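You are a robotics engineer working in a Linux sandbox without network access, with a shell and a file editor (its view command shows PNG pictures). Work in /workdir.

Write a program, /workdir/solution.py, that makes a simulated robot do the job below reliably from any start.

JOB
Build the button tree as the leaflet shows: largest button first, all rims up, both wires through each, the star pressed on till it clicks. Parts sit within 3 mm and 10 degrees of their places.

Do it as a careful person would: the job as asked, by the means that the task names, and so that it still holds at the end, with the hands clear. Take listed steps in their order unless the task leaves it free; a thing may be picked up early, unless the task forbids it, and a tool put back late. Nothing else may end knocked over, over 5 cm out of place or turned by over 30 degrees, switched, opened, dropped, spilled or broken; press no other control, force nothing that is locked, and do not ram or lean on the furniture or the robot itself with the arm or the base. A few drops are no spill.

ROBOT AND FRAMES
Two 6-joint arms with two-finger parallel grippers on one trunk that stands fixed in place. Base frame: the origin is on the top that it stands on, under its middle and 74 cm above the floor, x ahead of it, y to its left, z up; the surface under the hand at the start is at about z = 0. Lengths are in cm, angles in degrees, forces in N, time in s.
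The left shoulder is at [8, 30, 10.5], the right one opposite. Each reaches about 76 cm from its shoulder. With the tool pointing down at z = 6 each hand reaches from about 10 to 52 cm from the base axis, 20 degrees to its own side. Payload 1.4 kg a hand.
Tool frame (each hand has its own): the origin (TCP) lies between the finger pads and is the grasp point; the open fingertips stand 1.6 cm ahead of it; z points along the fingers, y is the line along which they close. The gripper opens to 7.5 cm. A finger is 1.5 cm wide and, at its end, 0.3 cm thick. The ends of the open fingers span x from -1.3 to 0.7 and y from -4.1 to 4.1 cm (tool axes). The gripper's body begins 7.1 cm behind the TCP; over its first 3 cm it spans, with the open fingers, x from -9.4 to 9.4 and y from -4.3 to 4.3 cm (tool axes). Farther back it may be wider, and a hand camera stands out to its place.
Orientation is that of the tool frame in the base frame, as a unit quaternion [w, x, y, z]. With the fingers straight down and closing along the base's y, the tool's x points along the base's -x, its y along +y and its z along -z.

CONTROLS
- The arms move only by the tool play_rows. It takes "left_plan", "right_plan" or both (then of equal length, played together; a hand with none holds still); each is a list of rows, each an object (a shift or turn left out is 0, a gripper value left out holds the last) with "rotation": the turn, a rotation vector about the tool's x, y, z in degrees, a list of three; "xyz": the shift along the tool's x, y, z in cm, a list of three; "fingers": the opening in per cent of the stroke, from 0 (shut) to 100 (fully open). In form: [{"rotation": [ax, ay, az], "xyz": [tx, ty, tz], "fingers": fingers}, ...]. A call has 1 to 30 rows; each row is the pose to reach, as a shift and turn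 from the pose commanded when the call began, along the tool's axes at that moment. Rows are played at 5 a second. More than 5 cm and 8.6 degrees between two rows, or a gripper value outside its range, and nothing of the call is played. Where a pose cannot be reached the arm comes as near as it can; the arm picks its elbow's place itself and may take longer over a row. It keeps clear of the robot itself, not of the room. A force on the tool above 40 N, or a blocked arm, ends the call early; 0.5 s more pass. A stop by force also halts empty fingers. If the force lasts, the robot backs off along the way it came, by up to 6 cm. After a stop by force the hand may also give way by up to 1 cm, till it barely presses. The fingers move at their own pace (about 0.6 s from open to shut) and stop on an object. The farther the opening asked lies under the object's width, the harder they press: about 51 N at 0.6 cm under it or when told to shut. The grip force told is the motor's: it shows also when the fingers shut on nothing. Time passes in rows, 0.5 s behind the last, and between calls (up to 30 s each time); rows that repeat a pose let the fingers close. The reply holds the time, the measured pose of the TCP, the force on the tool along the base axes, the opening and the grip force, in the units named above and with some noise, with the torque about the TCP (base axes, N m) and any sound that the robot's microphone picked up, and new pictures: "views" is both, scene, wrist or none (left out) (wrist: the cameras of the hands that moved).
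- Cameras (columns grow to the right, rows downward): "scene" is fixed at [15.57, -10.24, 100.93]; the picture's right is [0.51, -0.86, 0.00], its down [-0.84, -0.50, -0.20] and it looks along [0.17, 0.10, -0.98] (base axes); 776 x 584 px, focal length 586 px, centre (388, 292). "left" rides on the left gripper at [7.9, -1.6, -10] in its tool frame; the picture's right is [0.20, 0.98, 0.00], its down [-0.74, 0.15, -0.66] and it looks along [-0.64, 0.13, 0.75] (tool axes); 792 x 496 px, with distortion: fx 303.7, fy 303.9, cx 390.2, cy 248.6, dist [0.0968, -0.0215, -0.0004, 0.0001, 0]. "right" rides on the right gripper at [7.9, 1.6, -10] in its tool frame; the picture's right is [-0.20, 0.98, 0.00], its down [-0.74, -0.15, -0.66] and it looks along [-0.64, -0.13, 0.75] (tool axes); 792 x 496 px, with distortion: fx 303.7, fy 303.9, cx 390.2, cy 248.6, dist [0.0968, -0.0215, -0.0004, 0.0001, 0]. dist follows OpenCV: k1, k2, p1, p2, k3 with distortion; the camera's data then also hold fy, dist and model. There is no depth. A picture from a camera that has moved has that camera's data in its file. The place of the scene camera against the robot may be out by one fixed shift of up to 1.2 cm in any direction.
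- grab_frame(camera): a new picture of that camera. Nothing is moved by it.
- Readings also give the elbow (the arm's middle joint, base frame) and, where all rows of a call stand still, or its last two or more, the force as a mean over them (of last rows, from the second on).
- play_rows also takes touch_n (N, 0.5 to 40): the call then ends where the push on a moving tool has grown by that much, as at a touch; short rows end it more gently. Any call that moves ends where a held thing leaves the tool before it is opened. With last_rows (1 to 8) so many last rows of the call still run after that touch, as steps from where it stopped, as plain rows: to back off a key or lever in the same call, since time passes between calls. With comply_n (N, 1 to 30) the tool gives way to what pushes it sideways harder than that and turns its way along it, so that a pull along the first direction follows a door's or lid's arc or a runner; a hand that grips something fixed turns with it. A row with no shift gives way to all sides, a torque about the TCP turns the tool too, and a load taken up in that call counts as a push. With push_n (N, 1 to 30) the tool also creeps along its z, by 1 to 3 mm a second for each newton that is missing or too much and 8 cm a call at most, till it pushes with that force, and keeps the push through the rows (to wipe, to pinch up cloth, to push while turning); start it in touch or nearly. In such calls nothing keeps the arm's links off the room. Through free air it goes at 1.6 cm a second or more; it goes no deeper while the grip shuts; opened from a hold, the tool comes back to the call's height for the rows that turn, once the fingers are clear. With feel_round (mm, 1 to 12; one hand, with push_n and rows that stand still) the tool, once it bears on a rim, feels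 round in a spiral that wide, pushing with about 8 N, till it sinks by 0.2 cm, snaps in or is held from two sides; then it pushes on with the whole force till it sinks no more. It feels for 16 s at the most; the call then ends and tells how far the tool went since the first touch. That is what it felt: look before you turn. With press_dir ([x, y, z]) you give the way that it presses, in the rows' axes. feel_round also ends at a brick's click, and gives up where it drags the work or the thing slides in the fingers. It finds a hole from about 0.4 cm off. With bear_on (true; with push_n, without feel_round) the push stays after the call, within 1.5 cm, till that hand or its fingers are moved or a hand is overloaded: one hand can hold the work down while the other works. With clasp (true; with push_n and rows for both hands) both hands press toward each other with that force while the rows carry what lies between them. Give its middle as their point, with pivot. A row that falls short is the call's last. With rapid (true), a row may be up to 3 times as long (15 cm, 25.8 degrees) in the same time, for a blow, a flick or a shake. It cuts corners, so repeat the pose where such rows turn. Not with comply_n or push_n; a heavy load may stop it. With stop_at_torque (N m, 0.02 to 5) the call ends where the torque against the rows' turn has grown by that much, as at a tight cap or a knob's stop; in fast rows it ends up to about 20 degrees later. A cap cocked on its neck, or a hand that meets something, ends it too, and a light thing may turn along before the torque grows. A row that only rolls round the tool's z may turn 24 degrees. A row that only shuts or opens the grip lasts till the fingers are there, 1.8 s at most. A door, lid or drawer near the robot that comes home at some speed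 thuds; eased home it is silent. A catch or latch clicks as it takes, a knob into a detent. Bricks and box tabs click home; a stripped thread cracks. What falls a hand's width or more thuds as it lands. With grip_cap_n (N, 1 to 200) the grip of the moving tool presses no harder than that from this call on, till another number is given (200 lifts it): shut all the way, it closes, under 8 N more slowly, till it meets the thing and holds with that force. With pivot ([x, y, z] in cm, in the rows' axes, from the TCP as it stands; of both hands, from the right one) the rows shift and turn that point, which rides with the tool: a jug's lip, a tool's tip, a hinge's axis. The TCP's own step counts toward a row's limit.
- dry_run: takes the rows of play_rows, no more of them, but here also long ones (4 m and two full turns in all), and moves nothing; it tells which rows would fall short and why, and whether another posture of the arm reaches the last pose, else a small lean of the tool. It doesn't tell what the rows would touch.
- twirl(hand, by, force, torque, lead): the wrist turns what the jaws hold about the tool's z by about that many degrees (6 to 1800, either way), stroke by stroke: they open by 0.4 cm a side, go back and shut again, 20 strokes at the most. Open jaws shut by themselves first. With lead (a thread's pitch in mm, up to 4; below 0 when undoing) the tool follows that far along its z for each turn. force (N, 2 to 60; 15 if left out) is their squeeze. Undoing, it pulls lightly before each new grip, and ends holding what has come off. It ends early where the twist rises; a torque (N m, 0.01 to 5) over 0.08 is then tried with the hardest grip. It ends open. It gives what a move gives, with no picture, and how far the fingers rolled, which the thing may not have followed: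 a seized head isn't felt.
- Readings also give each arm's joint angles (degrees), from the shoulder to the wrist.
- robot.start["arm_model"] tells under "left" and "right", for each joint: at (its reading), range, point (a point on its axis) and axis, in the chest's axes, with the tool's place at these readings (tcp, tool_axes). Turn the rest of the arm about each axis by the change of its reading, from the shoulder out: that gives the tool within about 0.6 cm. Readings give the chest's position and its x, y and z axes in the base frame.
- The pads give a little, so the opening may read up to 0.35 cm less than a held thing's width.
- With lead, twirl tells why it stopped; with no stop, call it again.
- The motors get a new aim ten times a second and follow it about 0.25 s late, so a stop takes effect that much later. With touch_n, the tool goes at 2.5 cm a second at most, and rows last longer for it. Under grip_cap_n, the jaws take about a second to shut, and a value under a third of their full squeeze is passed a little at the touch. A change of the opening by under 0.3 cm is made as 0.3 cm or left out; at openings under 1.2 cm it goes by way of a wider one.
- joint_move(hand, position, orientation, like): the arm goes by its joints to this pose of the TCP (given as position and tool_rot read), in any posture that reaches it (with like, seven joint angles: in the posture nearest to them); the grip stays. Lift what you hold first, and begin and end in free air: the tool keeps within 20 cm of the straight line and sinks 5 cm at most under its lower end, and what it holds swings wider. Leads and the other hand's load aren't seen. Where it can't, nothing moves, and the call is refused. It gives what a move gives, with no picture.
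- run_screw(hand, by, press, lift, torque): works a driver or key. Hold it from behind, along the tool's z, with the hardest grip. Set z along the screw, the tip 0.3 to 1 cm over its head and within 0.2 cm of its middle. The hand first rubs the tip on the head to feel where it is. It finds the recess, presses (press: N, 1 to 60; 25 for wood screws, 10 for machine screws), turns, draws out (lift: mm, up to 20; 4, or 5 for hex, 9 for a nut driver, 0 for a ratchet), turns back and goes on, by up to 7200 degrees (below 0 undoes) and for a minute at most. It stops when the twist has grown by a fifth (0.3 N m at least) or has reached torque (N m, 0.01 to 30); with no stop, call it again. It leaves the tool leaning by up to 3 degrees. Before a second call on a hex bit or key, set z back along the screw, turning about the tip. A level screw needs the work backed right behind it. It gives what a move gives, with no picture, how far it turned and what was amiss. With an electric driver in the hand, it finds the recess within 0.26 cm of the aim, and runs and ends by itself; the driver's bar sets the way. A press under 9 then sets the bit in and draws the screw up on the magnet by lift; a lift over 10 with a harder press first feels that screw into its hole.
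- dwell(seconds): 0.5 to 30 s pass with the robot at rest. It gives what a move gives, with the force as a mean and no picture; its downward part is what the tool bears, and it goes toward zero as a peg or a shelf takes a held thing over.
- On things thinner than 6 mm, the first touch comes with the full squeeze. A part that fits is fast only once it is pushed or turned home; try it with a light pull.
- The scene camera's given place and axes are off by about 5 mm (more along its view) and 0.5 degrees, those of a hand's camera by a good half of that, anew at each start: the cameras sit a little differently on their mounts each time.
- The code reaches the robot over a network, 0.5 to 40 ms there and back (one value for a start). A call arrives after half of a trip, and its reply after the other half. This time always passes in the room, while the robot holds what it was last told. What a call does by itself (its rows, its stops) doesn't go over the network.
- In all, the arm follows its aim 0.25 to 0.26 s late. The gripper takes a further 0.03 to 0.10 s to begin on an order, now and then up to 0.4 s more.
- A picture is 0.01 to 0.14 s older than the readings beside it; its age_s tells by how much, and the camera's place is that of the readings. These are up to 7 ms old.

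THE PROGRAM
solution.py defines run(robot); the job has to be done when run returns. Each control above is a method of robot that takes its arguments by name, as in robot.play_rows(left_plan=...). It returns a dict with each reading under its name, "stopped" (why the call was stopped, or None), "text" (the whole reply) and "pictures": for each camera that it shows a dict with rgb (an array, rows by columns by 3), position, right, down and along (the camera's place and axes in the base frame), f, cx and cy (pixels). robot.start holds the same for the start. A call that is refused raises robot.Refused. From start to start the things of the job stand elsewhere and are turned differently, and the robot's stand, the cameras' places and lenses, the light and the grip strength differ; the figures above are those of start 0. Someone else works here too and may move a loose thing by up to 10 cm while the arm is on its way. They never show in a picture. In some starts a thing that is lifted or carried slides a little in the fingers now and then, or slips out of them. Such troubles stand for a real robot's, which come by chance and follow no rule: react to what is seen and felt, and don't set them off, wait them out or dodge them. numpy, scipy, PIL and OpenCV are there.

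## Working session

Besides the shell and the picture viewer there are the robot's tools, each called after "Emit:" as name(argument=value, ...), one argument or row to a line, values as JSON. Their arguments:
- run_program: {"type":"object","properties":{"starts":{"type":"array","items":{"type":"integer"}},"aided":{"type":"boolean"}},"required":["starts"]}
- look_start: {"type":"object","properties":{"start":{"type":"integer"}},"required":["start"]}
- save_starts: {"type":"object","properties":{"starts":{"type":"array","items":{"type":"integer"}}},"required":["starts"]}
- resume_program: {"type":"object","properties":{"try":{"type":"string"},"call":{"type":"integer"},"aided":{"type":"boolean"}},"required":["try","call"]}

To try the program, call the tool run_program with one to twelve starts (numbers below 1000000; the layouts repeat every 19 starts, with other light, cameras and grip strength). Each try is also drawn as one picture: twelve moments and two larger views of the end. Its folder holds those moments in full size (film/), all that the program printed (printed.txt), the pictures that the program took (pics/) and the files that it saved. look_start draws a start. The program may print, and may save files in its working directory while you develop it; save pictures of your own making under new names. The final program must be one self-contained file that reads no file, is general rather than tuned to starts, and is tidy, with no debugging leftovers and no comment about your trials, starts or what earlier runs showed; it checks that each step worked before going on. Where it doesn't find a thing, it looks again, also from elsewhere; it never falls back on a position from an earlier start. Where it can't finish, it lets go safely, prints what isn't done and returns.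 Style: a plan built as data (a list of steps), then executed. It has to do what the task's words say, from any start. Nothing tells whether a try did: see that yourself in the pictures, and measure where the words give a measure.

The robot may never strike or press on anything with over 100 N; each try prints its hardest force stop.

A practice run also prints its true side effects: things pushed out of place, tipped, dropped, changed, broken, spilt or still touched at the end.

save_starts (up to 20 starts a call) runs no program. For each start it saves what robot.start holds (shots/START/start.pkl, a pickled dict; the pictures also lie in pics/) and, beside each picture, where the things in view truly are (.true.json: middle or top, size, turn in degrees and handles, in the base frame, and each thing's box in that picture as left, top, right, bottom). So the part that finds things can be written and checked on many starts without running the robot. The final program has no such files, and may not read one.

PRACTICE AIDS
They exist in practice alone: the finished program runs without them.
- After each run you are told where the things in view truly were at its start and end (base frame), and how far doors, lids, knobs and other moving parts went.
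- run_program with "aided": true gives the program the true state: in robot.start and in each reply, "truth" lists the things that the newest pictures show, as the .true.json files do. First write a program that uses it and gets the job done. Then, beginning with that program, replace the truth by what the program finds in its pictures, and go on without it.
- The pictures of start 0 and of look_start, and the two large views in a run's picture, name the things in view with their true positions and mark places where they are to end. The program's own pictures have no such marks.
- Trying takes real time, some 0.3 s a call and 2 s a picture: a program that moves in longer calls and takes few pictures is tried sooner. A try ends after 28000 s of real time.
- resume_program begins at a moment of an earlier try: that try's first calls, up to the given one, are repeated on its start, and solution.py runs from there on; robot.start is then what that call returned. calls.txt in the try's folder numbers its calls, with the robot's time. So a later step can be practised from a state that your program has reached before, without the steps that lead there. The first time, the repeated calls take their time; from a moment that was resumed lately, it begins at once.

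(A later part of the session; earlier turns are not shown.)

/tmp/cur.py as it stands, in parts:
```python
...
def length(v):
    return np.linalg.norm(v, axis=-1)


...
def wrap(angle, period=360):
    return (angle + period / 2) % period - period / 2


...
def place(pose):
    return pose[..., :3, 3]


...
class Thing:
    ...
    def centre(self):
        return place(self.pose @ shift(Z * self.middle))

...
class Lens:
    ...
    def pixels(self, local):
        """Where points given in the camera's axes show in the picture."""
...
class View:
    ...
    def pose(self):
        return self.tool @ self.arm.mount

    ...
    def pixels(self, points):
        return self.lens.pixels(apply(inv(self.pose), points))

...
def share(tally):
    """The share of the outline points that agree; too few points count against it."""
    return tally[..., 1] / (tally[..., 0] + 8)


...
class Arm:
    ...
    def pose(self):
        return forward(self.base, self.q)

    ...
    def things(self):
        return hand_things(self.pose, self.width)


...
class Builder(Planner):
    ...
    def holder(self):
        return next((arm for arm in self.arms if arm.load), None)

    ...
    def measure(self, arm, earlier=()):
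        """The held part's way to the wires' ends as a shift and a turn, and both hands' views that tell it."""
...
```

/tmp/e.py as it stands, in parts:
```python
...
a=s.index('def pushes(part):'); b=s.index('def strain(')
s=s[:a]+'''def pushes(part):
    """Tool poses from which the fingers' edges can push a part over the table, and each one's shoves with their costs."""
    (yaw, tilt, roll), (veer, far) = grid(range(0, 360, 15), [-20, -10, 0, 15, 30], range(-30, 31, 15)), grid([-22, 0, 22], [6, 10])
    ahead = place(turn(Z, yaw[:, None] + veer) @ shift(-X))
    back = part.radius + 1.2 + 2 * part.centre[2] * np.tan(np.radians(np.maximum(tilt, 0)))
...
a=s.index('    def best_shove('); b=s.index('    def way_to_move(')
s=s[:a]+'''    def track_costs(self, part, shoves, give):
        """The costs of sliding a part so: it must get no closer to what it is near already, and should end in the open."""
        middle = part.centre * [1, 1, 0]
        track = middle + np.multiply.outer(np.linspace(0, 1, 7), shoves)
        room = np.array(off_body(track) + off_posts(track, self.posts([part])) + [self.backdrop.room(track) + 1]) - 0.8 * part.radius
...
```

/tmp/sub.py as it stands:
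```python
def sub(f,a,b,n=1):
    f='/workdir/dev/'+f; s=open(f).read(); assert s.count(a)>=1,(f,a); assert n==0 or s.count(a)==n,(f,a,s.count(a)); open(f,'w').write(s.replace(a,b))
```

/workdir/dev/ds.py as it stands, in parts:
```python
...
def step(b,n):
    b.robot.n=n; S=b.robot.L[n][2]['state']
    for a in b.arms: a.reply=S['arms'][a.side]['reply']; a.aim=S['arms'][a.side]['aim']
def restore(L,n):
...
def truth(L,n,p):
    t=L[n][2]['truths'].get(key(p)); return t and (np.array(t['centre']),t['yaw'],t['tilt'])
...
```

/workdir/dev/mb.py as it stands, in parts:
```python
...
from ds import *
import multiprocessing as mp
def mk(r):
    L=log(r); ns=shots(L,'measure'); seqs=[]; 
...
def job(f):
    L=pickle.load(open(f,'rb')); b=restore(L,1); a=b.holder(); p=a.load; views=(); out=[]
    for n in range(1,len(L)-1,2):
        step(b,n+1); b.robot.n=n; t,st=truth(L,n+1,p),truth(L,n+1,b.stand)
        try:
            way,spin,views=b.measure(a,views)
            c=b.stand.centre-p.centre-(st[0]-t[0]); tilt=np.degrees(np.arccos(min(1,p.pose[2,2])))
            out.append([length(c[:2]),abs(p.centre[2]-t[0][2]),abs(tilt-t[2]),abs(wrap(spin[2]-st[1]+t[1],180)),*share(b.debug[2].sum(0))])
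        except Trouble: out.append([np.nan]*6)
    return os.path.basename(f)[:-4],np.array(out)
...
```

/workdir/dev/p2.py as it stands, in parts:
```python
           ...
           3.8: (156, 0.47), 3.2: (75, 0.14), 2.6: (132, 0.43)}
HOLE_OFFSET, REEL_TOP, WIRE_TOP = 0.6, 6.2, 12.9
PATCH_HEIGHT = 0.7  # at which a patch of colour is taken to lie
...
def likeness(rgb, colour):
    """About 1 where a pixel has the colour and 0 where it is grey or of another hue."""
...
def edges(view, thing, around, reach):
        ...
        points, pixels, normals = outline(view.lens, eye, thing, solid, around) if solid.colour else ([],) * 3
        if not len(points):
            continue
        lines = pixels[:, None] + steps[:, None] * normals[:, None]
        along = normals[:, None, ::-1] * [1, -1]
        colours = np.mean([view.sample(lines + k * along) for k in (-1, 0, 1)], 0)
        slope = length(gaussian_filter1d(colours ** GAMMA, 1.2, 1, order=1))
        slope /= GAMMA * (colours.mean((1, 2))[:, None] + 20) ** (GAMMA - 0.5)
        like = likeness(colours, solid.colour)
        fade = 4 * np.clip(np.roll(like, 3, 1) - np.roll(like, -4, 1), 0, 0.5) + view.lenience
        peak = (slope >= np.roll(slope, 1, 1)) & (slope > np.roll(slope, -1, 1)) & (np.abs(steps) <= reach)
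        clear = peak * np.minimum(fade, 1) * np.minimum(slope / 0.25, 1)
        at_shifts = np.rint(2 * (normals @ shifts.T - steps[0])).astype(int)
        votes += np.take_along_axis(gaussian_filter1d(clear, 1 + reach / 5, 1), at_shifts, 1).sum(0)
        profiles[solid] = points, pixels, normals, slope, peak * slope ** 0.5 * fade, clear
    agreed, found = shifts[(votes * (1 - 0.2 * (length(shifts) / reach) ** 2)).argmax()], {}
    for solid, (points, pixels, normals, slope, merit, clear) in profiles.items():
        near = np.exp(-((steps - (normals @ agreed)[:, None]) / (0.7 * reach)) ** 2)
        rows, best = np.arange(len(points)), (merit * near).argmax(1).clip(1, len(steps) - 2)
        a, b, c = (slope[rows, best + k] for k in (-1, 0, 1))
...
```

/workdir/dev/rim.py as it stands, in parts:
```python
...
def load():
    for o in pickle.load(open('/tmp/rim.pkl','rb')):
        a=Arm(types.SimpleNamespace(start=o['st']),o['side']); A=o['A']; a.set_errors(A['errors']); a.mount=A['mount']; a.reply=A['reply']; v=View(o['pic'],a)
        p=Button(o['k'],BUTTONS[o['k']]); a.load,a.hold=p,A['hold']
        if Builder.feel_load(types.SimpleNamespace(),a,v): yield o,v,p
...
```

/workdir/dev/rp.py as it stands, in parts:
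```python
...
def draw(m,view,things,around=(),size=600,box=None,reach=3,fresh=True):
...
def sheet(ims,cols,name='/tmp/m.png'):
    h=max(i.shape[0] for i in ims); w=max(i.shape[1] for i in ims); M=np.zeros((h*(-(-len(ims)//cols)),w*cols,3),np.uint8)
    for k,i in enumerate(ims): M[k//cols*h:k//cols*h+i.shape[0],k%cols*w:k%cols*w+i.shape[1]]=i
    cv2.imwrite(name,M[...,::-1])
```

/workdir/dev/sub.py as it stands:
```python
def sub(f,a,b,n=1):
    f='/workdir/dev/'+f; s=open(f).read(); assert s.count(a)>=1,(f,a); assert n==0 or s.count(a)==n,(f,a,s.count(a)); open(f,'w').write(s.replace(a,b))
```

```bash
cd /workdir/dev; cat ds.py; cat hook.py h2.py; cat sum.sh; cat build.sh
```

```text
# snapshots with the present code: from ds import *
from dv import *
from rp import log
import rp,glob,os
class Stub:
    def __init__(s,L): s.L=L; s.start=L[0][2]; s.n=0
    def grab_frame(s,camera):
        while s.L[s.n][0]!='grab_frame' or s.L[s.n][1]['camera']!=camera: s.n+=1
        s.n+=1; return s.L[s.n-1][2]
def key(p): return round(2*p.radius,1) if isinstance(p,Button) else 'tree '+p.name
def shots(L,*tags): return [n for n,e in enumerate(L) if 'state' in e[2] and tuple(e[2]['state']['tag'][:len(tags)])==tags]
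def step(b,n):
    b.robot.n=n; S=b.robot.L[n][2]['state']
    for a in b.arms: a.reply=S['arms'][a.side]['reply']; a.aim=S['arms'][a.side]['aim']
def restore(L,n):
    b=Builder(Stub(L)); S=L[n][2]['state']; step(b,n); b.backdrop=Backdrop(*S['backdrop']) if 'backdrop' in S else Backdrop(shift(X*(S['depth']+3.5)),S['depth']+5.5); b.stand.pose=S['stand']; P={key(p):p for p in b.loose}
    for k,p in P.items():
        if k in S['loose']: p.pose,p.distance=S['loose'][k]; p.fallen,p.lost_at,_=S.get('more',{}).get(k,(False,None,0))
        else:
            b.loose.remove(p)
            b.stand.stack(p)
    for a in b.arms:
        A=S['arms'][a.side]; a.set_errors(A['errors']); a.mount,a.hold,a.load=A['mount'],A['hold'],P.get(A['load'])
    return b
def truth(L,n,p):
    t=L[n][2]['truths'].get(key(p)); return t and (np.array(t['centre']),t['yaw'],t['tilt'])
def runs(*pats): return [os.path.basename(r) for p in pats for r in sorted(glob.glob('/workdir/runs/'+p))]
M=types.SimpleNamespace(apply=apply,edges=edges)
def show(*a,**k): return rp.draw(M,*a,**k)

# ======== dev hooks
import pickle, time
np.set_printoptions(precision=2,suppress=True,linewidth=170)
_f=None
def say(*a):
    global _f
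    if _f is None: _f=open('say.txt','w')
    print(*a,file=_f,flush=True)
class Tap:
    def __init__(s,robot):
        s.r=robot; s.start=robot.start; s.Refused=robot.Refused; s.truth={}; s.n=0
        s.f=None if hasattr(robot,'replaying') and robot.replaying is True else open('replay.pkl','wb'); s.rec('start',{},robot.start)
    def rec(s,name,k,o):
        for t in o.get('truth') or []: s.truth[t['size'][0] if t['name']=='coat button' else t['name']]=t
        if s.f: pickle.dump((name,k,dict(o,**(dict(state=export(s.b),truths=dict(s.truth)) if name=='grab_frame' else {}))),s.f); s.f.flush()
        if 't' in o: s.t=o['t']
        return o
    def __getattr__(s,name):
        def f(**k):
            s.n+=1; return s.rec(name,k,getattr(s.r,name)(**k))
        return f
def pkey(p): return p and (round(2*p.radius,1) if isinstance(p,Button) else 'tree '+p.name)
def export(b):
    import inspect
    return dict(tag=[f.function for f in inspect.stack(0)[2:9] if f.function not in ('g','f','look','rec','<lambda>')],backdrop=tuple(b.backdrop),stand=b.stand.pose,top=b.stand.top,
        loose={pkey(p):(p.pose,p.distance) for p in b.loose},more={pkey(p):(p.fallen,p.lost_at,[list(r) for r in p.reliefs]) for p in b.loose},
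        arms={a.side:dict(errors=a.errors,mount=a.mount,hold=a.hold,load=pkey(a.load),aim=a.aim,reply={k:v for k,v in a.reply.items() if k not in('pictures','truth')}) for a in b.arms})

import traceback, functools
TAP=None
key=pkey
def tr(p):
    t=TAP.truth.get(key(p))
    return t and (np.array(t['centre']),t['yaw'],t['tilt'])
def logged(cls,name,after=None):
    f=getattr(cls,name)
    @functools.wraps(f)
    def g(s,*a,**k):
        c=time.process_time(); n=TAP.n
        try: r=f(s,*a,**k)
        except Trouble as e:
            say(f'[{TAP.t:.0f}s #{TAP.n}] {name} TROUBLE {e}'); raise
        x=''
        if after:
            try: x=after(s,r,*a,**k)
            except Exception as e: x='hookerr '+repr(e)
        if x is not None: say(f'[{TAP.t:.0f}s #{n}-{TAP.n} cpu{time.process_time()-c:.1f}] {name}',x)
        return r
    setattr(cls,name,g)
def err(p):
    t=tr(p)
    if p.pose is None: return f'{p.name}: none'
    if not t: return f'{p.name}: {p.centre}'
    return f'{p.name}: e{(p.centre-t[0])[:2]} z{p.pose[2,3]:.2f} yaw e{wrap(bearing(p.pose[:3,0])-t[1],180):.0f}'
def a_survey(s,r): return '\n  '.join([f'backdrop {place(s.backdrop.leaflet)} {rotvec(s.backdrop.leaflet)[2]:.0f} {s.backdrop.boxes}']+[f'{a.side} {a.errors}' for a in s.arms]+[err(p) for p in [s.stand]+s.loose])
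def a_close(s,r,arm,part,tool,back,*a):
    return f'{part.name} {arm.side} w {arm.width} at {place(tool)} tilt {np.degrees(np.arccos(min(1,-tool[2,2]))):.0f} q {arm.q.round()} {err(part)} F {arm.force}'
def a_feel(s,r,arm,view,around=()):
    if len(around): return None
    p=arm.load; return f'{r} seen {s.seen:.2f} hold {place(arm.hold)} w {arm.width} tilt {np.degrees(np.arccos(min(1,p.pose[2,2]))):.1f} {err(p)} truth {tr(p)}'
def a_pin(s,r):
    x=err(s.stand)
    if x!=getattr(s,'lastpin',0): s.lastpin=x; return x+f' n{len(s.stand_views)}'
def a_trace(s,arm,way=None,spin=None):
    p=arm.load; t,st=tr(p),tr(s.stand); f=np.array(arm.reply[arm.side+'_wrist_force'])
    x=f'true way {(st[0]-t[0])[:2]} z {t[0][2]} yaw {wrap(st[1]-t[1],180):.0f} tilt {t[2]}' if t and st else ''
    if way is not None: x=f'way {way} spin {spin.round(1)} sh {share(s.debug[2]).ravel()} '+x
    say(f'   #{TAP.n}',x,'F',f,arm.heard[-1])
Builder.trace=a_trace
logged(Builder,'inspect',lambda s,r,a:f'relief {[(np.array(r)*100).round(1).tolist() for r in a.load.reliefs]} above {from_above(a.hold)}' if isinstance(a.load,Button) and (a.load.fallen or np.median(a.load.reliefs[0] or 0)<.04) else None)
logged(Builder,'survey',a_survey); logged(Builder,'close_in',a_close); logged(Builder,'feel_load',a_feel); logged(Builder,'meeting',lambda s,r,g:np.array(s.dbg))
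logged(Builder,'pin_stand',a_pin); logged(Builder,'hover',lambda s,r,p:f'cost {r.cost:.1f} {r.arm.side} shove {r.shove}'); logged(Builder,'shut_on',lambda *a:None)
for nm in ('approach','thread','press','put_aside','hand_over','recover','give_up'): logged(Builder,nm)
for nm in ('take','fetch','lower','let_go','check'): logged(Builder,nm,lambda *a:None)
logged(Builder,'is_seated',lambda s,r,p,v:f'{r} z {s.debug[1].pose[2,3]:.2f} {share(s.debug[2]).ravel()} truth {tr(p)}')
_i0=Builder.__init__
def _i(s,robot): TAP.b=s; _i0(s,robot)
Builder.__init__=_i
_run=run
def run(robot):
    global TAP
    TAP=Tap(robot)
    try: _run(TAP)
    except Exception as e:
        say(traceback.format_exc()); print('EXC',repr(e)[:100])
    say('end t',TAP.t,'calls',TAP.n,'cpu',time.process_time())
#!/bin/sh
# short account of runs: ./sum.sh 029
cd /workdir/runs
for d in $1*; do echo "== $d drops $(grep -c '^DROP' $d/say.txt) slips $(grep -c 'approach TROUBLE.*left the t\|hand_over TROUBLE.*left the t\|put_aside TROUBLE.*left the t' $d/say.txt) shoves $(grep -c 'hover cost.*shove \[' $d/say.txt) seated $(grep 'is_seated True' $d/say.txt | sed 's/.*, \([0-9]*\))$/\1/' | tr '\n' ' ') $(tail -1 $d/say.txt | cut -c1-30)"; grep -E "Error|hookerr" $d/say.txt | head -3; done
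#!/bin/sh
cd /workdir/dev; cat p1.py p2.py p3.py p4.py hook.py h2.py $* > ../solution.py; python3 -m py_compile ../solution.py
```

```bash
cd /workdir/dev; export OMP_NUM_THREADS=1; cat dv.py; python3 - <<'E'
from sub import sub
sub('mb.py',"""        except Trouble: out.append([np.nan]*6)""","""        except Trouble: out.append([np.nan]*6); b.stand.pose=L[n][2]['state']['stand']; a.hold=L[min(n+2,len(L)-1)][2]['state']['arms'][a.side]['hold'] if RESET else a.hold; views=()""")
sub('mb.py',"import multiprocessing as mp","import multiprocessing as mp\nRESET=False")
E
time python3 mb.py run
```

```text
# offline helpers: from dv import *
import sys,pickle,time,types
src=''.join(open(f'/workdir/dev/{f}.py').read() for f in ('p1','p2','p3','p4') if __import__('os').path.exists(f'/workdir/dev/{f}.py'))
open('/tmp/cur.py','w').write(src); exec(compile(src,'/tmp/cur.py','exec'))
from lay import layout
np.set_printoptions(precision=2,suppress=True,linewidth=190)
def calset(s,run='011'):
    st,out,T=pickle.load(open(f'/workdir/runs/{run}_start{s}/cal.pkl','rb'))
    b=Bench(types.SimpleNamespace(start=st)); A={a.side:a for a in b.arms}
    V=[View(o['pictures'][side],A[side]) for side,o,rep in out if side in A]
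    return b,V,layout(s),T
def draw(view,things,around=(),sc=4,box=None,reach=3,size=None):
    px=np.vstack([view.pixels(apply(t.pose,s.corners)) for t in things for s in t.solids])
    if box is None: box=np.r_[px.min(0)-12,px.max(0)+12]
    l,t,r,b=np.clip(np.array(box).astype(int),0,[780,484,792,496] if view.arm else 9999)
    if size: sc=size/max(r-l,b-t,1)
    im=np.clip(255*(view.image[t:max(b,t+5),l:max(r,l+5)]/200)**.8,0,255).astype(np.uint8); im=cv2.resize(im,None,fx=sc,fy=sc,interpolation=cv2.INTER_CUBIC)
    f=lambda p:tuple(np.round((p-[l,t]+.5)*sc-.5).astype(int).tolist())
    for th in things:
        for P,M,N,W in edges(view,th,[*things,*around,*view.own_hand()],reach).values():
            for p,m,w in zip(view.pixels(apply(th.pose,P)),M,W):
                cv2.circle(im,f(p),1,(0,255,255),-1)
                if w>.3: cv2.circle(im,f(m),1,(255,0,255),-1)
    return im
def sheet(ims,cols,name='/tmp/m.png'):
    h=max(i.shape[0] for i in ims); w=max(i.shape[1] for i in ims); M=np.zeros((h*(-(-len(ims)//cols)),w*cols,3),np.uint8)
    for k,i in enumerate(ims): M[k//cols*h:k//cols*h+i.shape[0],k%cols*w:k%cols*w+i.shape[1]]=i
    cv2.imwrite(name,M[...,::-1])

def kinds(): return {**{d:Button(d,c) for d,c in BUTTONS.items()},'tree star':Star(),'tree stand':Stand()}
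def shape_fit(build,p,items,doubt,steps=5,dp=.03,prior=.3,around=lambda v:v.own_hand(),reach=3):
    """items: [view,pose]; linearised joint fit of shape params (poses eliminated per item)."""
    p0=p=np.array(p,float)
    for it in range(steps):
        N=np.eye(len(p)+1)/prior**2; g=np.r_[p-p0,0]/prior**2; base=build(*p); alt=[build(*(p+dp*e)) for e in np.eye(len(p))]; R=[]
        for item in items:
            v=item[0]; th=base.at(item[1]); fit([v],{th:doubt},reaches=(reach+1,reach,2)); item[1]=th.pose; rows=[]
            for so,(P,M,Nn,W) in v.matches[th].items():
                k=base.solids.index(so); X0=apply(th.pose,P); pr=v.pixels(X0+.01*np.eye(4,3,-1)[:,None]); miss,*bs=((pr-M)*Nn).sum(-1); push=(np.array(bs)-miss).T/.01
                # support-function change of the outline along each normal
                def sup(s): return (v.pixels(apply(th.pose,s.corners))[None]*Nn[:,None]).sum(-1)
                c=so.corners; d=np.stack([a.solids[k].corners-c for a in alt],-1)/dp
                S=sup(so); px=v.pixels(apply(th.pose,c)); dist=length(px[None]-pr[0][:,None]); w=np.exp((S-S.max(1,keepdims=True))/.5)/(dist+.5); w/=w.sum(1,keepdims=True)
                J=np.einsum('ni,ij,njp->np',push,th.pose[:3,:3],np.einsum('nc,cjp->njp',w,d))
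                rows.append(np.c_[push,np.radians(np.cross(X0-place(th.pose),push)),J,np.ones(len(miss)),miss,W/(.36+miss**2)])
            if not rows: continue
            A=np.vstack(rows); w=A[:,-1]/4; A=A[:,:-1]; F=A.T@(A*w[:,None]); F[:6,:6]+=np.diag(1/np.maximum(doubt,1e-4)**2); F=F[6:,6:]-F[6:,:6]@np.linalg.solve(F[:6,:6],F[:6,6:]); N+=F[:-1,:-1]; g+=F[:-1,-1]; R.append(A[w>.1,-1])
        d=-np.linalg.solve(N,g); p=p+d[:-1]; R=np.concatenate(R); print('p',p,'shrink px %.2f'%-d[-1],'res %.2f %.2f'%(np.median(R),R.std()),len(R))
    print('sd',np.sqrt(np.diag(inv(N))))
    return p
2.6 166 fail 0 gross 21 xy [0.06 0.11 0.16] z [0.08] tilt [  0.5   1.4 177.9] yaw [ 5.2 15.1] sh [0.72 0.76 0.84]
3.2 231 fail 8 gross 37 xy [0.08 0.31 1.47] z [0.13] tilt [ 0.6 11.1 15.9] yaw [5. 8.] sh [0.42 0.5  0.78]
3.8 216 fail 2 gross 37 xy [0.07 0.17 0.62] z [0.24] tilt [  0.6   8.  178.7] yaw [2.5 4.6] sh [0.46 0.52 0.8 ]
4.3 149 fail 0 gross 0 xy [0.06 0.1  0.15] z [0.07] tilt [0.3 0.8 2.5] yaw [3. 5.] sh [0.73 0.81 0.89]
4.8 154 fail 0 gross 1 xy [0.06 0.11 0.18] z [0.09] tilt [0.4 1.  2.6] yaw [2.3 5.1] sh [0.62 0.67 0.8 ]
5.3 164 fail 0 gross 1 xy [0.06 0.1  0.14] z [0.08] tilt [0.4 1.3 2. ] yaw [2.5 3.6] sh [0.61 0.66 0.89]
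5.8 171 fail 0 gross 6 xy [0.06 0.11 1.14] z [0.09] tilt [0.4 0.8 2.5] yaw [2.4 4.9] sh [0.57 0.67 0.78]
treestar 142 fail 4 gross 6 xy [0.06 0.11 0.13] z [0.45] tilt [0.4 0.9 1.8] yaw [4.1 6.6] sh [0.76 0.79 0.85]
[('023_start118_295', 1, 0), ('023_start118_414', 0, 1), ('023_start118_495_tree', 1, 0), ('023_start132_130', 0, 1), ('023_start132_478_tree', 0, 3), ('024_start200_1141', 0, 16), ('024_start200_348', 0, 6), ('024_start200_431', 0, 6), ('024_start200_519', 0, 6), ('024_start200_606', 1, 6), ('024_start200_691', 0, 6), ('024_start200_780', 0, 3), ('024_start200_841', 0, 4), ('024_start201_1237', 0, 4), ('024_start203_441', 0, 1), ('024_start204_606_tree', 3, 0), ('029_start225_112', 0, 6), ('029_start225_381', 0, 1), ('029_start226_1249_tree', 0, 1), ('030_start306_322', 0, 1), ('030_start309_503_tree', 0, 2), ('030_start310_380', 1, 2)]
real	3m19.438s
user	6m28.635s
sys	0m5.332s
```

```bash
cd /workdir/dev; export OMP_NUM_THREADS=1; ls /workdir/mb | grep '3.2' | tr '\n' ' '; grep -n "3.2 cm" /workdir/runs/030_start310/say.txt | cut -c1-220 | head -30
```

```text
023_start114_324_3.2.pkl 023_start115_394_3.2.pkl 023_start115_453_2.6.pkl 023_start118_366_3.2.pkl 023_start121_387_3.2.pkl 023_start125_352_3.8.pkl 023_start125_410_3.2.pkl 023_start126_332_3.8.pkl 023_start126_386_3.2.pkl 023_start129_311_3.2.pkl 023_start130_367_3.2.pkl 023_start131_353_3.2.pkl 023_start132_351_3.2.pkl 024_start200_989_3.2.pkl 024_start201_1148_3.2.pkl 024_start202_621_3.2.pkl 024_start203_227_4.8.pkl 024_start203_441_3.2.pkl 024_start204_420_3.2.pkl 024_start205_462_3.2.pkl 025_start217_403_3.2.pkl 025_start217_593_2.6.pkl 029_start221_577_3.2.pkl 029_start222_584_3.2.pkl 029_start223_266_5.3.pkl 029_start225_808_3.2.pkl 029_start226_907_3.2.pkl 029_start239_536_3.2.pkl 030_start304_398_3.2.pkl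 030_start305_336_3.2.pkl 030_start306_322_3.2.pkl 030_start307_376_3.2.pkl 030_start307_443_2.6.pkl 030_start308_380_3.2.pkl 030_start309_386_3.2.pkl 030_start310_380_3.2.pkl 030_start310_404_3.2.pkl 030_start310_462_3.2.pkl 030_start310_482_3.2.pkl 030_start310_518_3.2.pkl 030_start310_530_3.2.pkl 030_start310_616_3.2.pkl 030_start310_654_3.2.pkl 030_start310_775_3.2.pkl 030_start311_347_3.2.pkl 030_start312_122_5.3.pkl 030_start312_219_4.8.pkl 030_start312_300_4.3.pkl 030_start312_371_3.8.pkl 030_start312_434_3.2.pkl 030_start312_50_5.8.pkl 030_start312_513_2.6.pkl 030_start312_591_treestar.pkl 030_start315_351_3.2.pkl 10:  3.2 cm button: e[0.41 0.26] z0.00 yaw e-1
119:[401s #356-367 cpu0.1] close_in 3.2 cm button right w 4.99 at [45.98 -1.47  1.77] tilt 25 q [ 34.  39. -14.  47.  18. -42.] 3.2 cm button: e[0.15 0.25] z0.05 yaw e-1 F [0.1 0.8 0.9]
121:[404s #370-370 cpu0.0] feel_load True seen 0.86 hold [0.52 0.   1.78] w 3.04 tilt 2.3 3.2 cm button: e[0.1  0.15] z3.99 yaw e1 truth (array([46. , -1.3,  4.3]), -20.0, 0)
125:[425s #395] thread TROUBLE the 3.2 cm button and the wires do not show clearly
128:[426s #397-397 cpu0.0] feel_load True seen 0.43 hold [-0.02  0.01  2.35] w 3.04 tilt 17.3 3.2 cm button: e[0.64 0.88] z16.58 yaw e-5 truth (array([31. ,  4.6, 17.2]), -42.0, 1)
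133:[444s #422] thread TROUBLE the 3.2 cm button and the wires do not show clearly
136:[446s #424-424 cpu0.0] feel_load True seen 0.43 hold [-0.48 -0.    2.69] w 3.04 tilt 2.4 3.2 cm button: e[1.09 1.25] z16.75 yaw e-9 truth (array([30.7,  3.5, 17.1]), -41.0, 12)
141:[479s #438-451 cpu0.1] close_in 3.2 cm button right w 5.04 at [26.3  15.47  1.77] tilt 25 q [ 69.  39. -13.  41.  -9.  21.] 3.2 cm button: e[0.16 0.23] z0.24 yaw e-1 F [-0.5 -0.5  1.5]
143:[482s #454-454 cpu0.0] feel_load True seen 0.85 hold [ 0.56 -0.03  1.8 ] w 3.04 tilt 0.7 3.2 cm button: e[0.13 0.26] z4.04 yaw e-1 truth (array([26.3, 15.4,  4.1]), -52.0, 0)
147:[503s #471] thread TROUBLE the 3.2 cm button and the wires do not show clearly
149:[505s #473-473 cpu0.0] feel_load True seen 0.42 hold [-0.12 -0.04  2.66] w 3.04 tilt 18.7 3.2 cm button: e[0.91 1.07] z16.66 yaw e-6 truth (array([31. ,  4.5, 17.5]), -45.0, 1)
151:[516s #483] thread TROUBLE the 3.2 cm button has shifted in the fingers
154:[517s #485-485 cpu0.0] feel_load True seen 0.40 hold [-0.29  0.25  2.71] w 3.04 tilt 7.2 3.2 cm button: e[0.54 1.5 ] z17.38 yaw e-8 truth (array([30.8,  3.6, 17.7]), -41.0, 21)
160:[546s #501-509 cpu0.1] close_in 3.2 cm button right w 5.04 at [35.29 -9.37  1.77] tilt 25 q [ 33.  12.  26.  37.  20. -52.] 3.2 cm button: e[-0.05  0.23] z-0.09 yaw e1 F [-1.6 -1.1  3.7]
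162:[549s #512-512 cpu0.0] feel_load True seen 0.57 hold [0.1  0.21 1.76] w 3.03 tilt 16.4 3.2 cm button: e[-0.16  0.42] z4.18 yaw e1 truth (array([35.3, -8.9,  4.4]), -3.0, 0)
164:[559s #519] thread TROUBLE the 3.2 cm button and the wires do not show clearly
167:[560s #521-521 cpu0.0] feel_load True seen 0.46 hold [-0.16  0.18  2.08] w 3.03 tilt 4.1 3.2 cm button: e[0.69 0.74] z17.10 yaw e1 truth (array([31.1,  4.5, 17.1]), -51.0, 18)
178:[592s #571] thread TROUBLE the 3.2 cm button and the wires do not show clearly
181:[594s #574-574 cpu0.0] feel_load True seen 0.46 hold [-0.03  0.23  1.86] w 3.03 tilt 1.7 3.2 cm button: e[0.54 0.58] z16.41 yaw e-1 truth (array([30.4,  3.8, 16.4]), -47.0, 16)
187:[630s #593-605 cpu0.1] close_in 3.2 cm button right w 4.96 at [23.31 15.27  1.77] tilt 25 q [ 73.  37. -11.  42. -13.  31.] 3.2 cm button: e[0.27 0.12] z0.34 yaw e-0 F [1.4 3.4 2.4]
188:[633s #608-608 cpu0.0] feel_load True seen 0.72 hold [ 0.61 -0.02  1.69] w 3.04 tilt 1.5 3.2 cm button: e[0.18 0.18] z4.34 yaw e-0 truth (array([23.2, 15.2,  4.3]), -70.0, 1)
191:[655s #624] thread TROUBLE the 3.2 cm button and the wires do not show clearly
194:[657s #626-626 cpu0.0] feel_load False seen 0.30 hold [0.45 0.19 1.62] w 3.04 tilt 3.9 3.2 cm button: e[0.36 0.66] z17.57 yaw e-1 truth (array([31.3,  5. , 17.7]), -47.0, 22)
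198:[684s #638-645 cpu0.1] close_in 3.2 cm button right w 5.05 at [35.09 -7.74  1.77] tilt 25 q [ 38.  11.  28.  28.   7. -16.] 3.2 cm button: e[0.09 0.24] z-0.08 yaw e-1 F [-0.5  0.3  1.6]
200:[687s #648-648 cpu0.0] feel_load True seen 0.67 hold [ 0.53 -0.03  1.73] w 3.04 tilt 1.2 3.2 cm button: e[0.12 0.1 ] z4.07 yaw e-0 truth (array([35.4, -7.5,  4.4]), -45.0, 0)
227:[760s #764] thread TROUBLE the 3.2 cm button and the wires do not show clearly
230:[762s #766-766 cpu0.0] feel_load True seen 0.56 hold [-0.53 -0.12  2.75] w 3.04 tilt 1.2 3.2 cm button: e[1.3  1.34] z16.88 yaw e-4 truth (array([31. ,  4.7, 17.3]), -44.0, 13)
247:[798s #818] check TROUBLE the 3.2 cm button is not on its seat
258:[1021s #911] hover TROUBLE the 3.2 cm button does not stay in sight
259:[1021s #911] take TROUBLE the 3.2 cm button does not stay in sight
```

```bash
cd /workdir/dev; export OMP_NUM_THREADS=1; cat > mv2.py <<'E'
# show a bench item: python3 mv2.py FILEPAT [pairs]
from ds import *
f=glob.glob('/workdir/mb/'+sys.argv[1]+'*')[0]
L=pickle.load(open(f,'rb')); b=restore(L,1); a=b.holder(); p=a.load; views=(); ims=[]
for n in range(1,len(L)-1,2):
    step(b,n+1); b.robot.n=n; t,st=truth(L,n+1,p),truth(L,n+1,b.stand); b.debug=None
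    try:
        way,spin,views=b.measure(a,views); r='ok'
        c=b.stand.centre-p.centre-(st[0]-t[0]); tilt=np.degrees(np.arccos(min(1,p.pose[2,2])))
        print(n,'err',c[:2],'z %.2f'%(p.centre[2]-t[0][2]),'tilt %.1f/%s'%(tilt,t[2]),'yaw %.1f'%wrap(spin[2]-st[1]+t[1],180),share(b.debug[2]).ravel(),'seen %.2f'%b.seen)
    except Trouble as e:
        print(n,e,b.debug and share(b.debug[2]).ravel()); b.stand.pose=L[n][2]['state']['stand'] if b.stand.pose is None else b.stand.pose; views=()
    if b.debug and len(ims)<2*int(sys.argv[2] if len(sys.argv)>2 else 3):
        for v in b.debug[:2]:
            px=v.pixels(p.centre[None])[0]; r=3.2*304/length(place(v.pose)-p.centre)
            ims.append(draw(v,[p,b.stand],a.things(),box=np.r_[px-r,px+r],size=380))
sheet(ims,4)
E
python3 mv2.py 030_start310_380 4
```

```text
1 err [-0.44 -0.16] z -0.32 tilt 3.3/2 yaw -0.1 [0.56 0.8  0.14 0.5 ] seen 0.64
3 err [-0.11  0.06] z -0.03 tilt 0.6/1 yaw 7.6 [0.52 0.81 0.48 0.58] seen 0.55
5 the 3.2 cm button and the wires do not show clearly [0.48 0.82 0.2  0.65]
```

View /tmp/m.png

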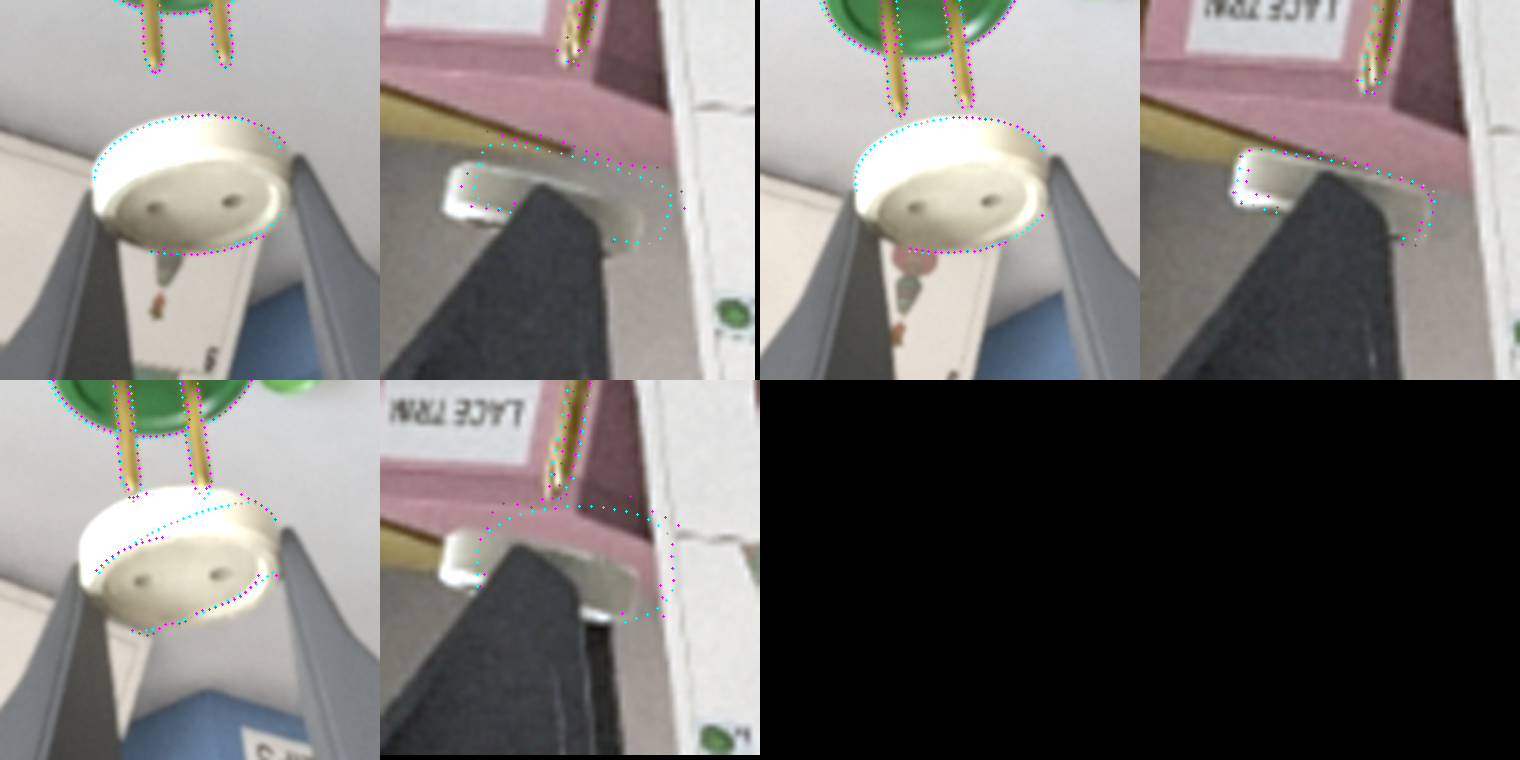

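```bash
cd /workdir/dev; export OMP_NUM_THREADS=1; for f in p1 p2 p3 p4; do cp $f.py ${f}_ctx11.py; done; mkdir -p /workdir/mb_old; mv /workdir/mb/024_start200_* /workdir/mb_old/; python3 - <<'E'
from sub import sub
sub('p2.py',"""        like = likeness(colours, solid.colour)
""","""        like = likeness(colours, solid.colour)
        if 0 < solid.colour[1] < PALE:  # bright light washes it out
            like = np.maximum(like, np.clip((colours.mean(-1) - 230) / 15, 0, 1))
""")
sub('p2.py',"""HOLE_OFFSET, REEL""","""PALE = 0.2
HOLE_OFFSET, REEL""")
E
time python3 mb.py run 3.2; python3 mv2.py 030_start310_380 4; python3 mv2.py 030_start310_462 4;python3 mv2.py 030_start310_616 4
```

```text
3.2 227 fail 6 gross 15 xy [0.08 0.12 0.28] z [0.09] tilt [0.5 1.2 3. ] yaw [4.7 8.5] sh [0.61 0.67 0.77]
[('024_start203_441', 0, 1), ('030_start306_322', 0, 1), ('030_start310_380', 0, 2), ('030_start310_404', 1, 1), ('030_start310_482', 1, 0), ('030_start310_518', 1, 0), ('030_start310_530', 1, 1), ('030_start310_654', 0, 9), ('030_start310_775', 2, 0)]
1 err [-0.4  -0.14] z -0.30 tilt 2.8/2 yaw -0.6 [0.71 0.8  0.14 0.59] seen 0.77
3 err [-0.1   0.06] z -0.02 tilt 1.8/1 yaw -0.5 [0.8  0.81 0.51 0.55] seen 0.81
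5 err [-0.07  0.11] z 0.01 tilt 1.4/1 yaw 8.5 [0.64 0.83 0.41 0.64] seen 0.64
1 err [-0.04  0.1 ] z -0.00 tilt 0.6/0 yaw -0.7 [0.78 0.81 0.39 0.66] seen 0.80
3 err [-0.01  0.08] z 0.06 tilt 0.8/1 yaw -0.9 [0.74 0.8  0.38 0.67] seen 0.74
5 err [-0.01  0.13] z 0.08 tilt 0.4/1 yaw 3.5 [0.67 0.85 0.38 0.63] seen 0.74
1 err [-0.06  0.06] z 0.02 tilt 2.2/1 yaw 5.1 [0.74 0.83 0.46 0.6 ] seen 0.77
3 err [-0.12 -0.02] z -0.07 tilt 20.9/21 yaw 3.2 [0.67 0.85 0.56 0.65] seen 0.70
real	0m36.486s
user	1m10.704s
sys	0m0.689s
```

```bash
cd /workdir/dev; export OMP_NUM_THREADS=1; for k in 404 482 518 530 654 775; do echo $k; python3 mv2.py 030_start310_$k 1; cp /tmp/m.png /tmp/m_$k.png; done; python3 - <<'E'
import cv2,numpy as np
I=[cv2.imread(f'/tmp/m_{k}.png') for k in (404,482,518,530,654,775)]
I=[np.pad(i[:380,:760],((0,380-min(380,i.shape[0])),(0,0),(0,0))) for i in I]
cv2.imwrite('/tmp/m.png',np.vstack([np.hstack(I[k:k+2]) for k in (0,2,4)]))
E
```

```text
404
1 the 3.2 cm button and the wires do not show clearly [0.4  0.87 0.3  0.52]
3 err [ 0.34 -0.13] z 0.22 tilt 3.9/15 yaw 8.6 [0.34 0.84 0.41 0.56] seen 0.41
5 err [-0.05  0.14] z -0.09 tilt 12.4/13 yaw 2.9 [0.73 0.86 0.6  0.61] seen 0.70
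7 err [-0.08  0.11] z -0.05 tilt 12.9/13 yaw 3.1 [0.73 0.85 0.43 0.69] seen 0.74
482
1 the 3.2 cm button has shifted in the fingers None
518
1 the 3.2 cm button and the wires do not show clearly [0.32 0.77 0.29 0.75]
530
1 the 3.2 cm button and the wires do not show clearly [0.35 0.78 0.15 0.65]
3 err [-0.03  0.1 ] z 0.03 tilt 15.3/16 yaw 8.6 [0.76 0.79 0.47 0.65] seen 0.76
5 err [0.01 0.08] z -0.03 tilt 16.2/16 yaw 1.9 [0.68 0.79 0.41 0.66] seen 0.74
7 err [0.01 0.14] z -0.03 tilt 16.8/17 yaw 3.1 [0.68 0.75 0.39 0.65] seen 0.70
9 err [0.04 0.02] z -0.02 tilt 17.1/17 yaw 3.2 [0.72 0.75 0.37 0.67] seen 0.75
11 err [-0.01 -0.01] z -0.04 tilt 17.5/18 yaw 3.5 [0.71 0.75 0.35 0.66] seen 0.73
13 err [0.03 0.08] z -0.04 tilt 18.5/19 yaw 1.9 [0.66 0.74 0.36 0.66] seen 0.71
654
1 err [0.04 0.09] z 0.04 tilt 1.1/1 yaw 2.7 [0.76 0.82 0.42 0.49] seen 0.75
3 err [-0.03 -0.02] z -0.04 tilt 2.0/1 yaw 5.6 [0.66 0.8  0.52 0.55] seen 0.69
5 err [-0.09  0.06] z -0.05 tilt 21.9/22 yaw 5.6 [0.72 0.83 0.6  0.55] seen 0.72
7 err [-0.1   0.03] z -0.04 tilt 15.8/16 yaw 4.8 [0.69 0.83 0.5  0.55] seen 0.70
9 err [-0.06  0.08] z -0.08 tilt 15.7/16 yaw 4.2 [0.69 0.82 0.55 0.69] seen 0.71
11 err [-0.01  0.06] z -0.05 tilt 16.1/16 yaw 4.4 [0.73 0.81 0.64 0.72] seen 0.74
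13 err [-0.06  0.08] z -0.02 tilt 16.8/17 yaw 6.4 [0.72 0.79 0.63 0.73] seen 0.73
15 err [-0.    0.05] z -0.04 tilt 15.7/17 yaw 6.8 [0.77 0.78 0.63 0.74] seen 0.71
17 err [-0.06  0.05] z -0.04 tilt 15.9/18 yaw 6.5 [0.7  0.78 0.6  0.72] seen 0.68
19 err [-0.09  0.01] z -0.04 tilt 18.2/18 yaw 5.3 [0.76 0.78 0.59 0.73] seen 0.77
21 err [-0.06 -0.02] z -0.08 tilt 16.3/16 yaw 4.8 [0.74 0.82 0.49 0.7 ] seen 0.75
23 err [-0.06  0.1 ] z -0.07 tilt 15.8/16 yaw 4.7 [0.72 0.83 0.59 0.74] seen 0.75
25 err [-0.1   0.05] z 0.01 tilt 16.5/16 yaw 5.1 [0.75 0.81 0.53 0.74] seen 0.78
27 err [-0.04  0.07] z -0.06 tilt 12.3/13 yaw 6.3 [0.59 0.84 0.47 0.75] seen 0.66
29 err [-0.04  0.05] z -0.06 tilt 12.2/12 yaw 8.1 [0.71 0.84 0.47 0.74] seen 0.77
31 err [-0.04  0.06] z -0.02 tilt 12.4/13 yaw 8.5 [0.7  0.84 0.46 0.72] seen 0.77
33 err [-0.05  0.02] z -0.01 tilt 12.0/13 yaw 8.4 [0.72 0.84 0.54 0.74] seen 0.76
35 err [0.01 0.06] z -0.04 tilt 12.1/12 yaw 6.1 [0.73 0.83 0.51 0.74] seen 0.78
37 err [-0.02  0.04] z 0.02 tilt 13.2/13 yaw 6.6 [0.65 0.86 0.4  0.73] seen 0.69
775
1 the 3.2 cm button and the wires do not show clearly [0.39 0.84 0.17 0.7 ]
3 the 3.2 cm button and the wires do not show clearly [0.48 0.81 0.1  0.58]
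5 err [-0.08 -0.06] z -0.03 tilt 13.6/14 yaw 1.5 [0.72 0.84 0.41 0.48] seen 0.74
7 err [-0.08  0.  ] z -0.13 tilt 13.4/14 yaw 1.2 [0.77 0.84 0.38 0.59] seen 0.79
9 err [-0.1   0.05] z -0.05 tilt 14.2/14 yaw 1.2 [0.73 0.83 0.44 0.71] seen 0.78
11 err [-0.07 -0.  ] z -0.05 tilt 14.7/15 yaw 0.8 [0.76 0.81 0.46 0.73] seen 0.79Traceback (most recent call last):
  File "/workdir/dev/mv2.py", line 17, in <module>
    sheet(ims,4)
    ~~~~~^^^^^^^
  File "/workdir/dev/dv.py", line 26, in sheet
    h=max(i.shape[0] for i in ims); w=max(i.shape[1] for i in ims); M=np.zeros((h*(-(-len(ims)//cols)),w*cols,3),np.uint8)
ValueError: max() iterable argument is empty
```

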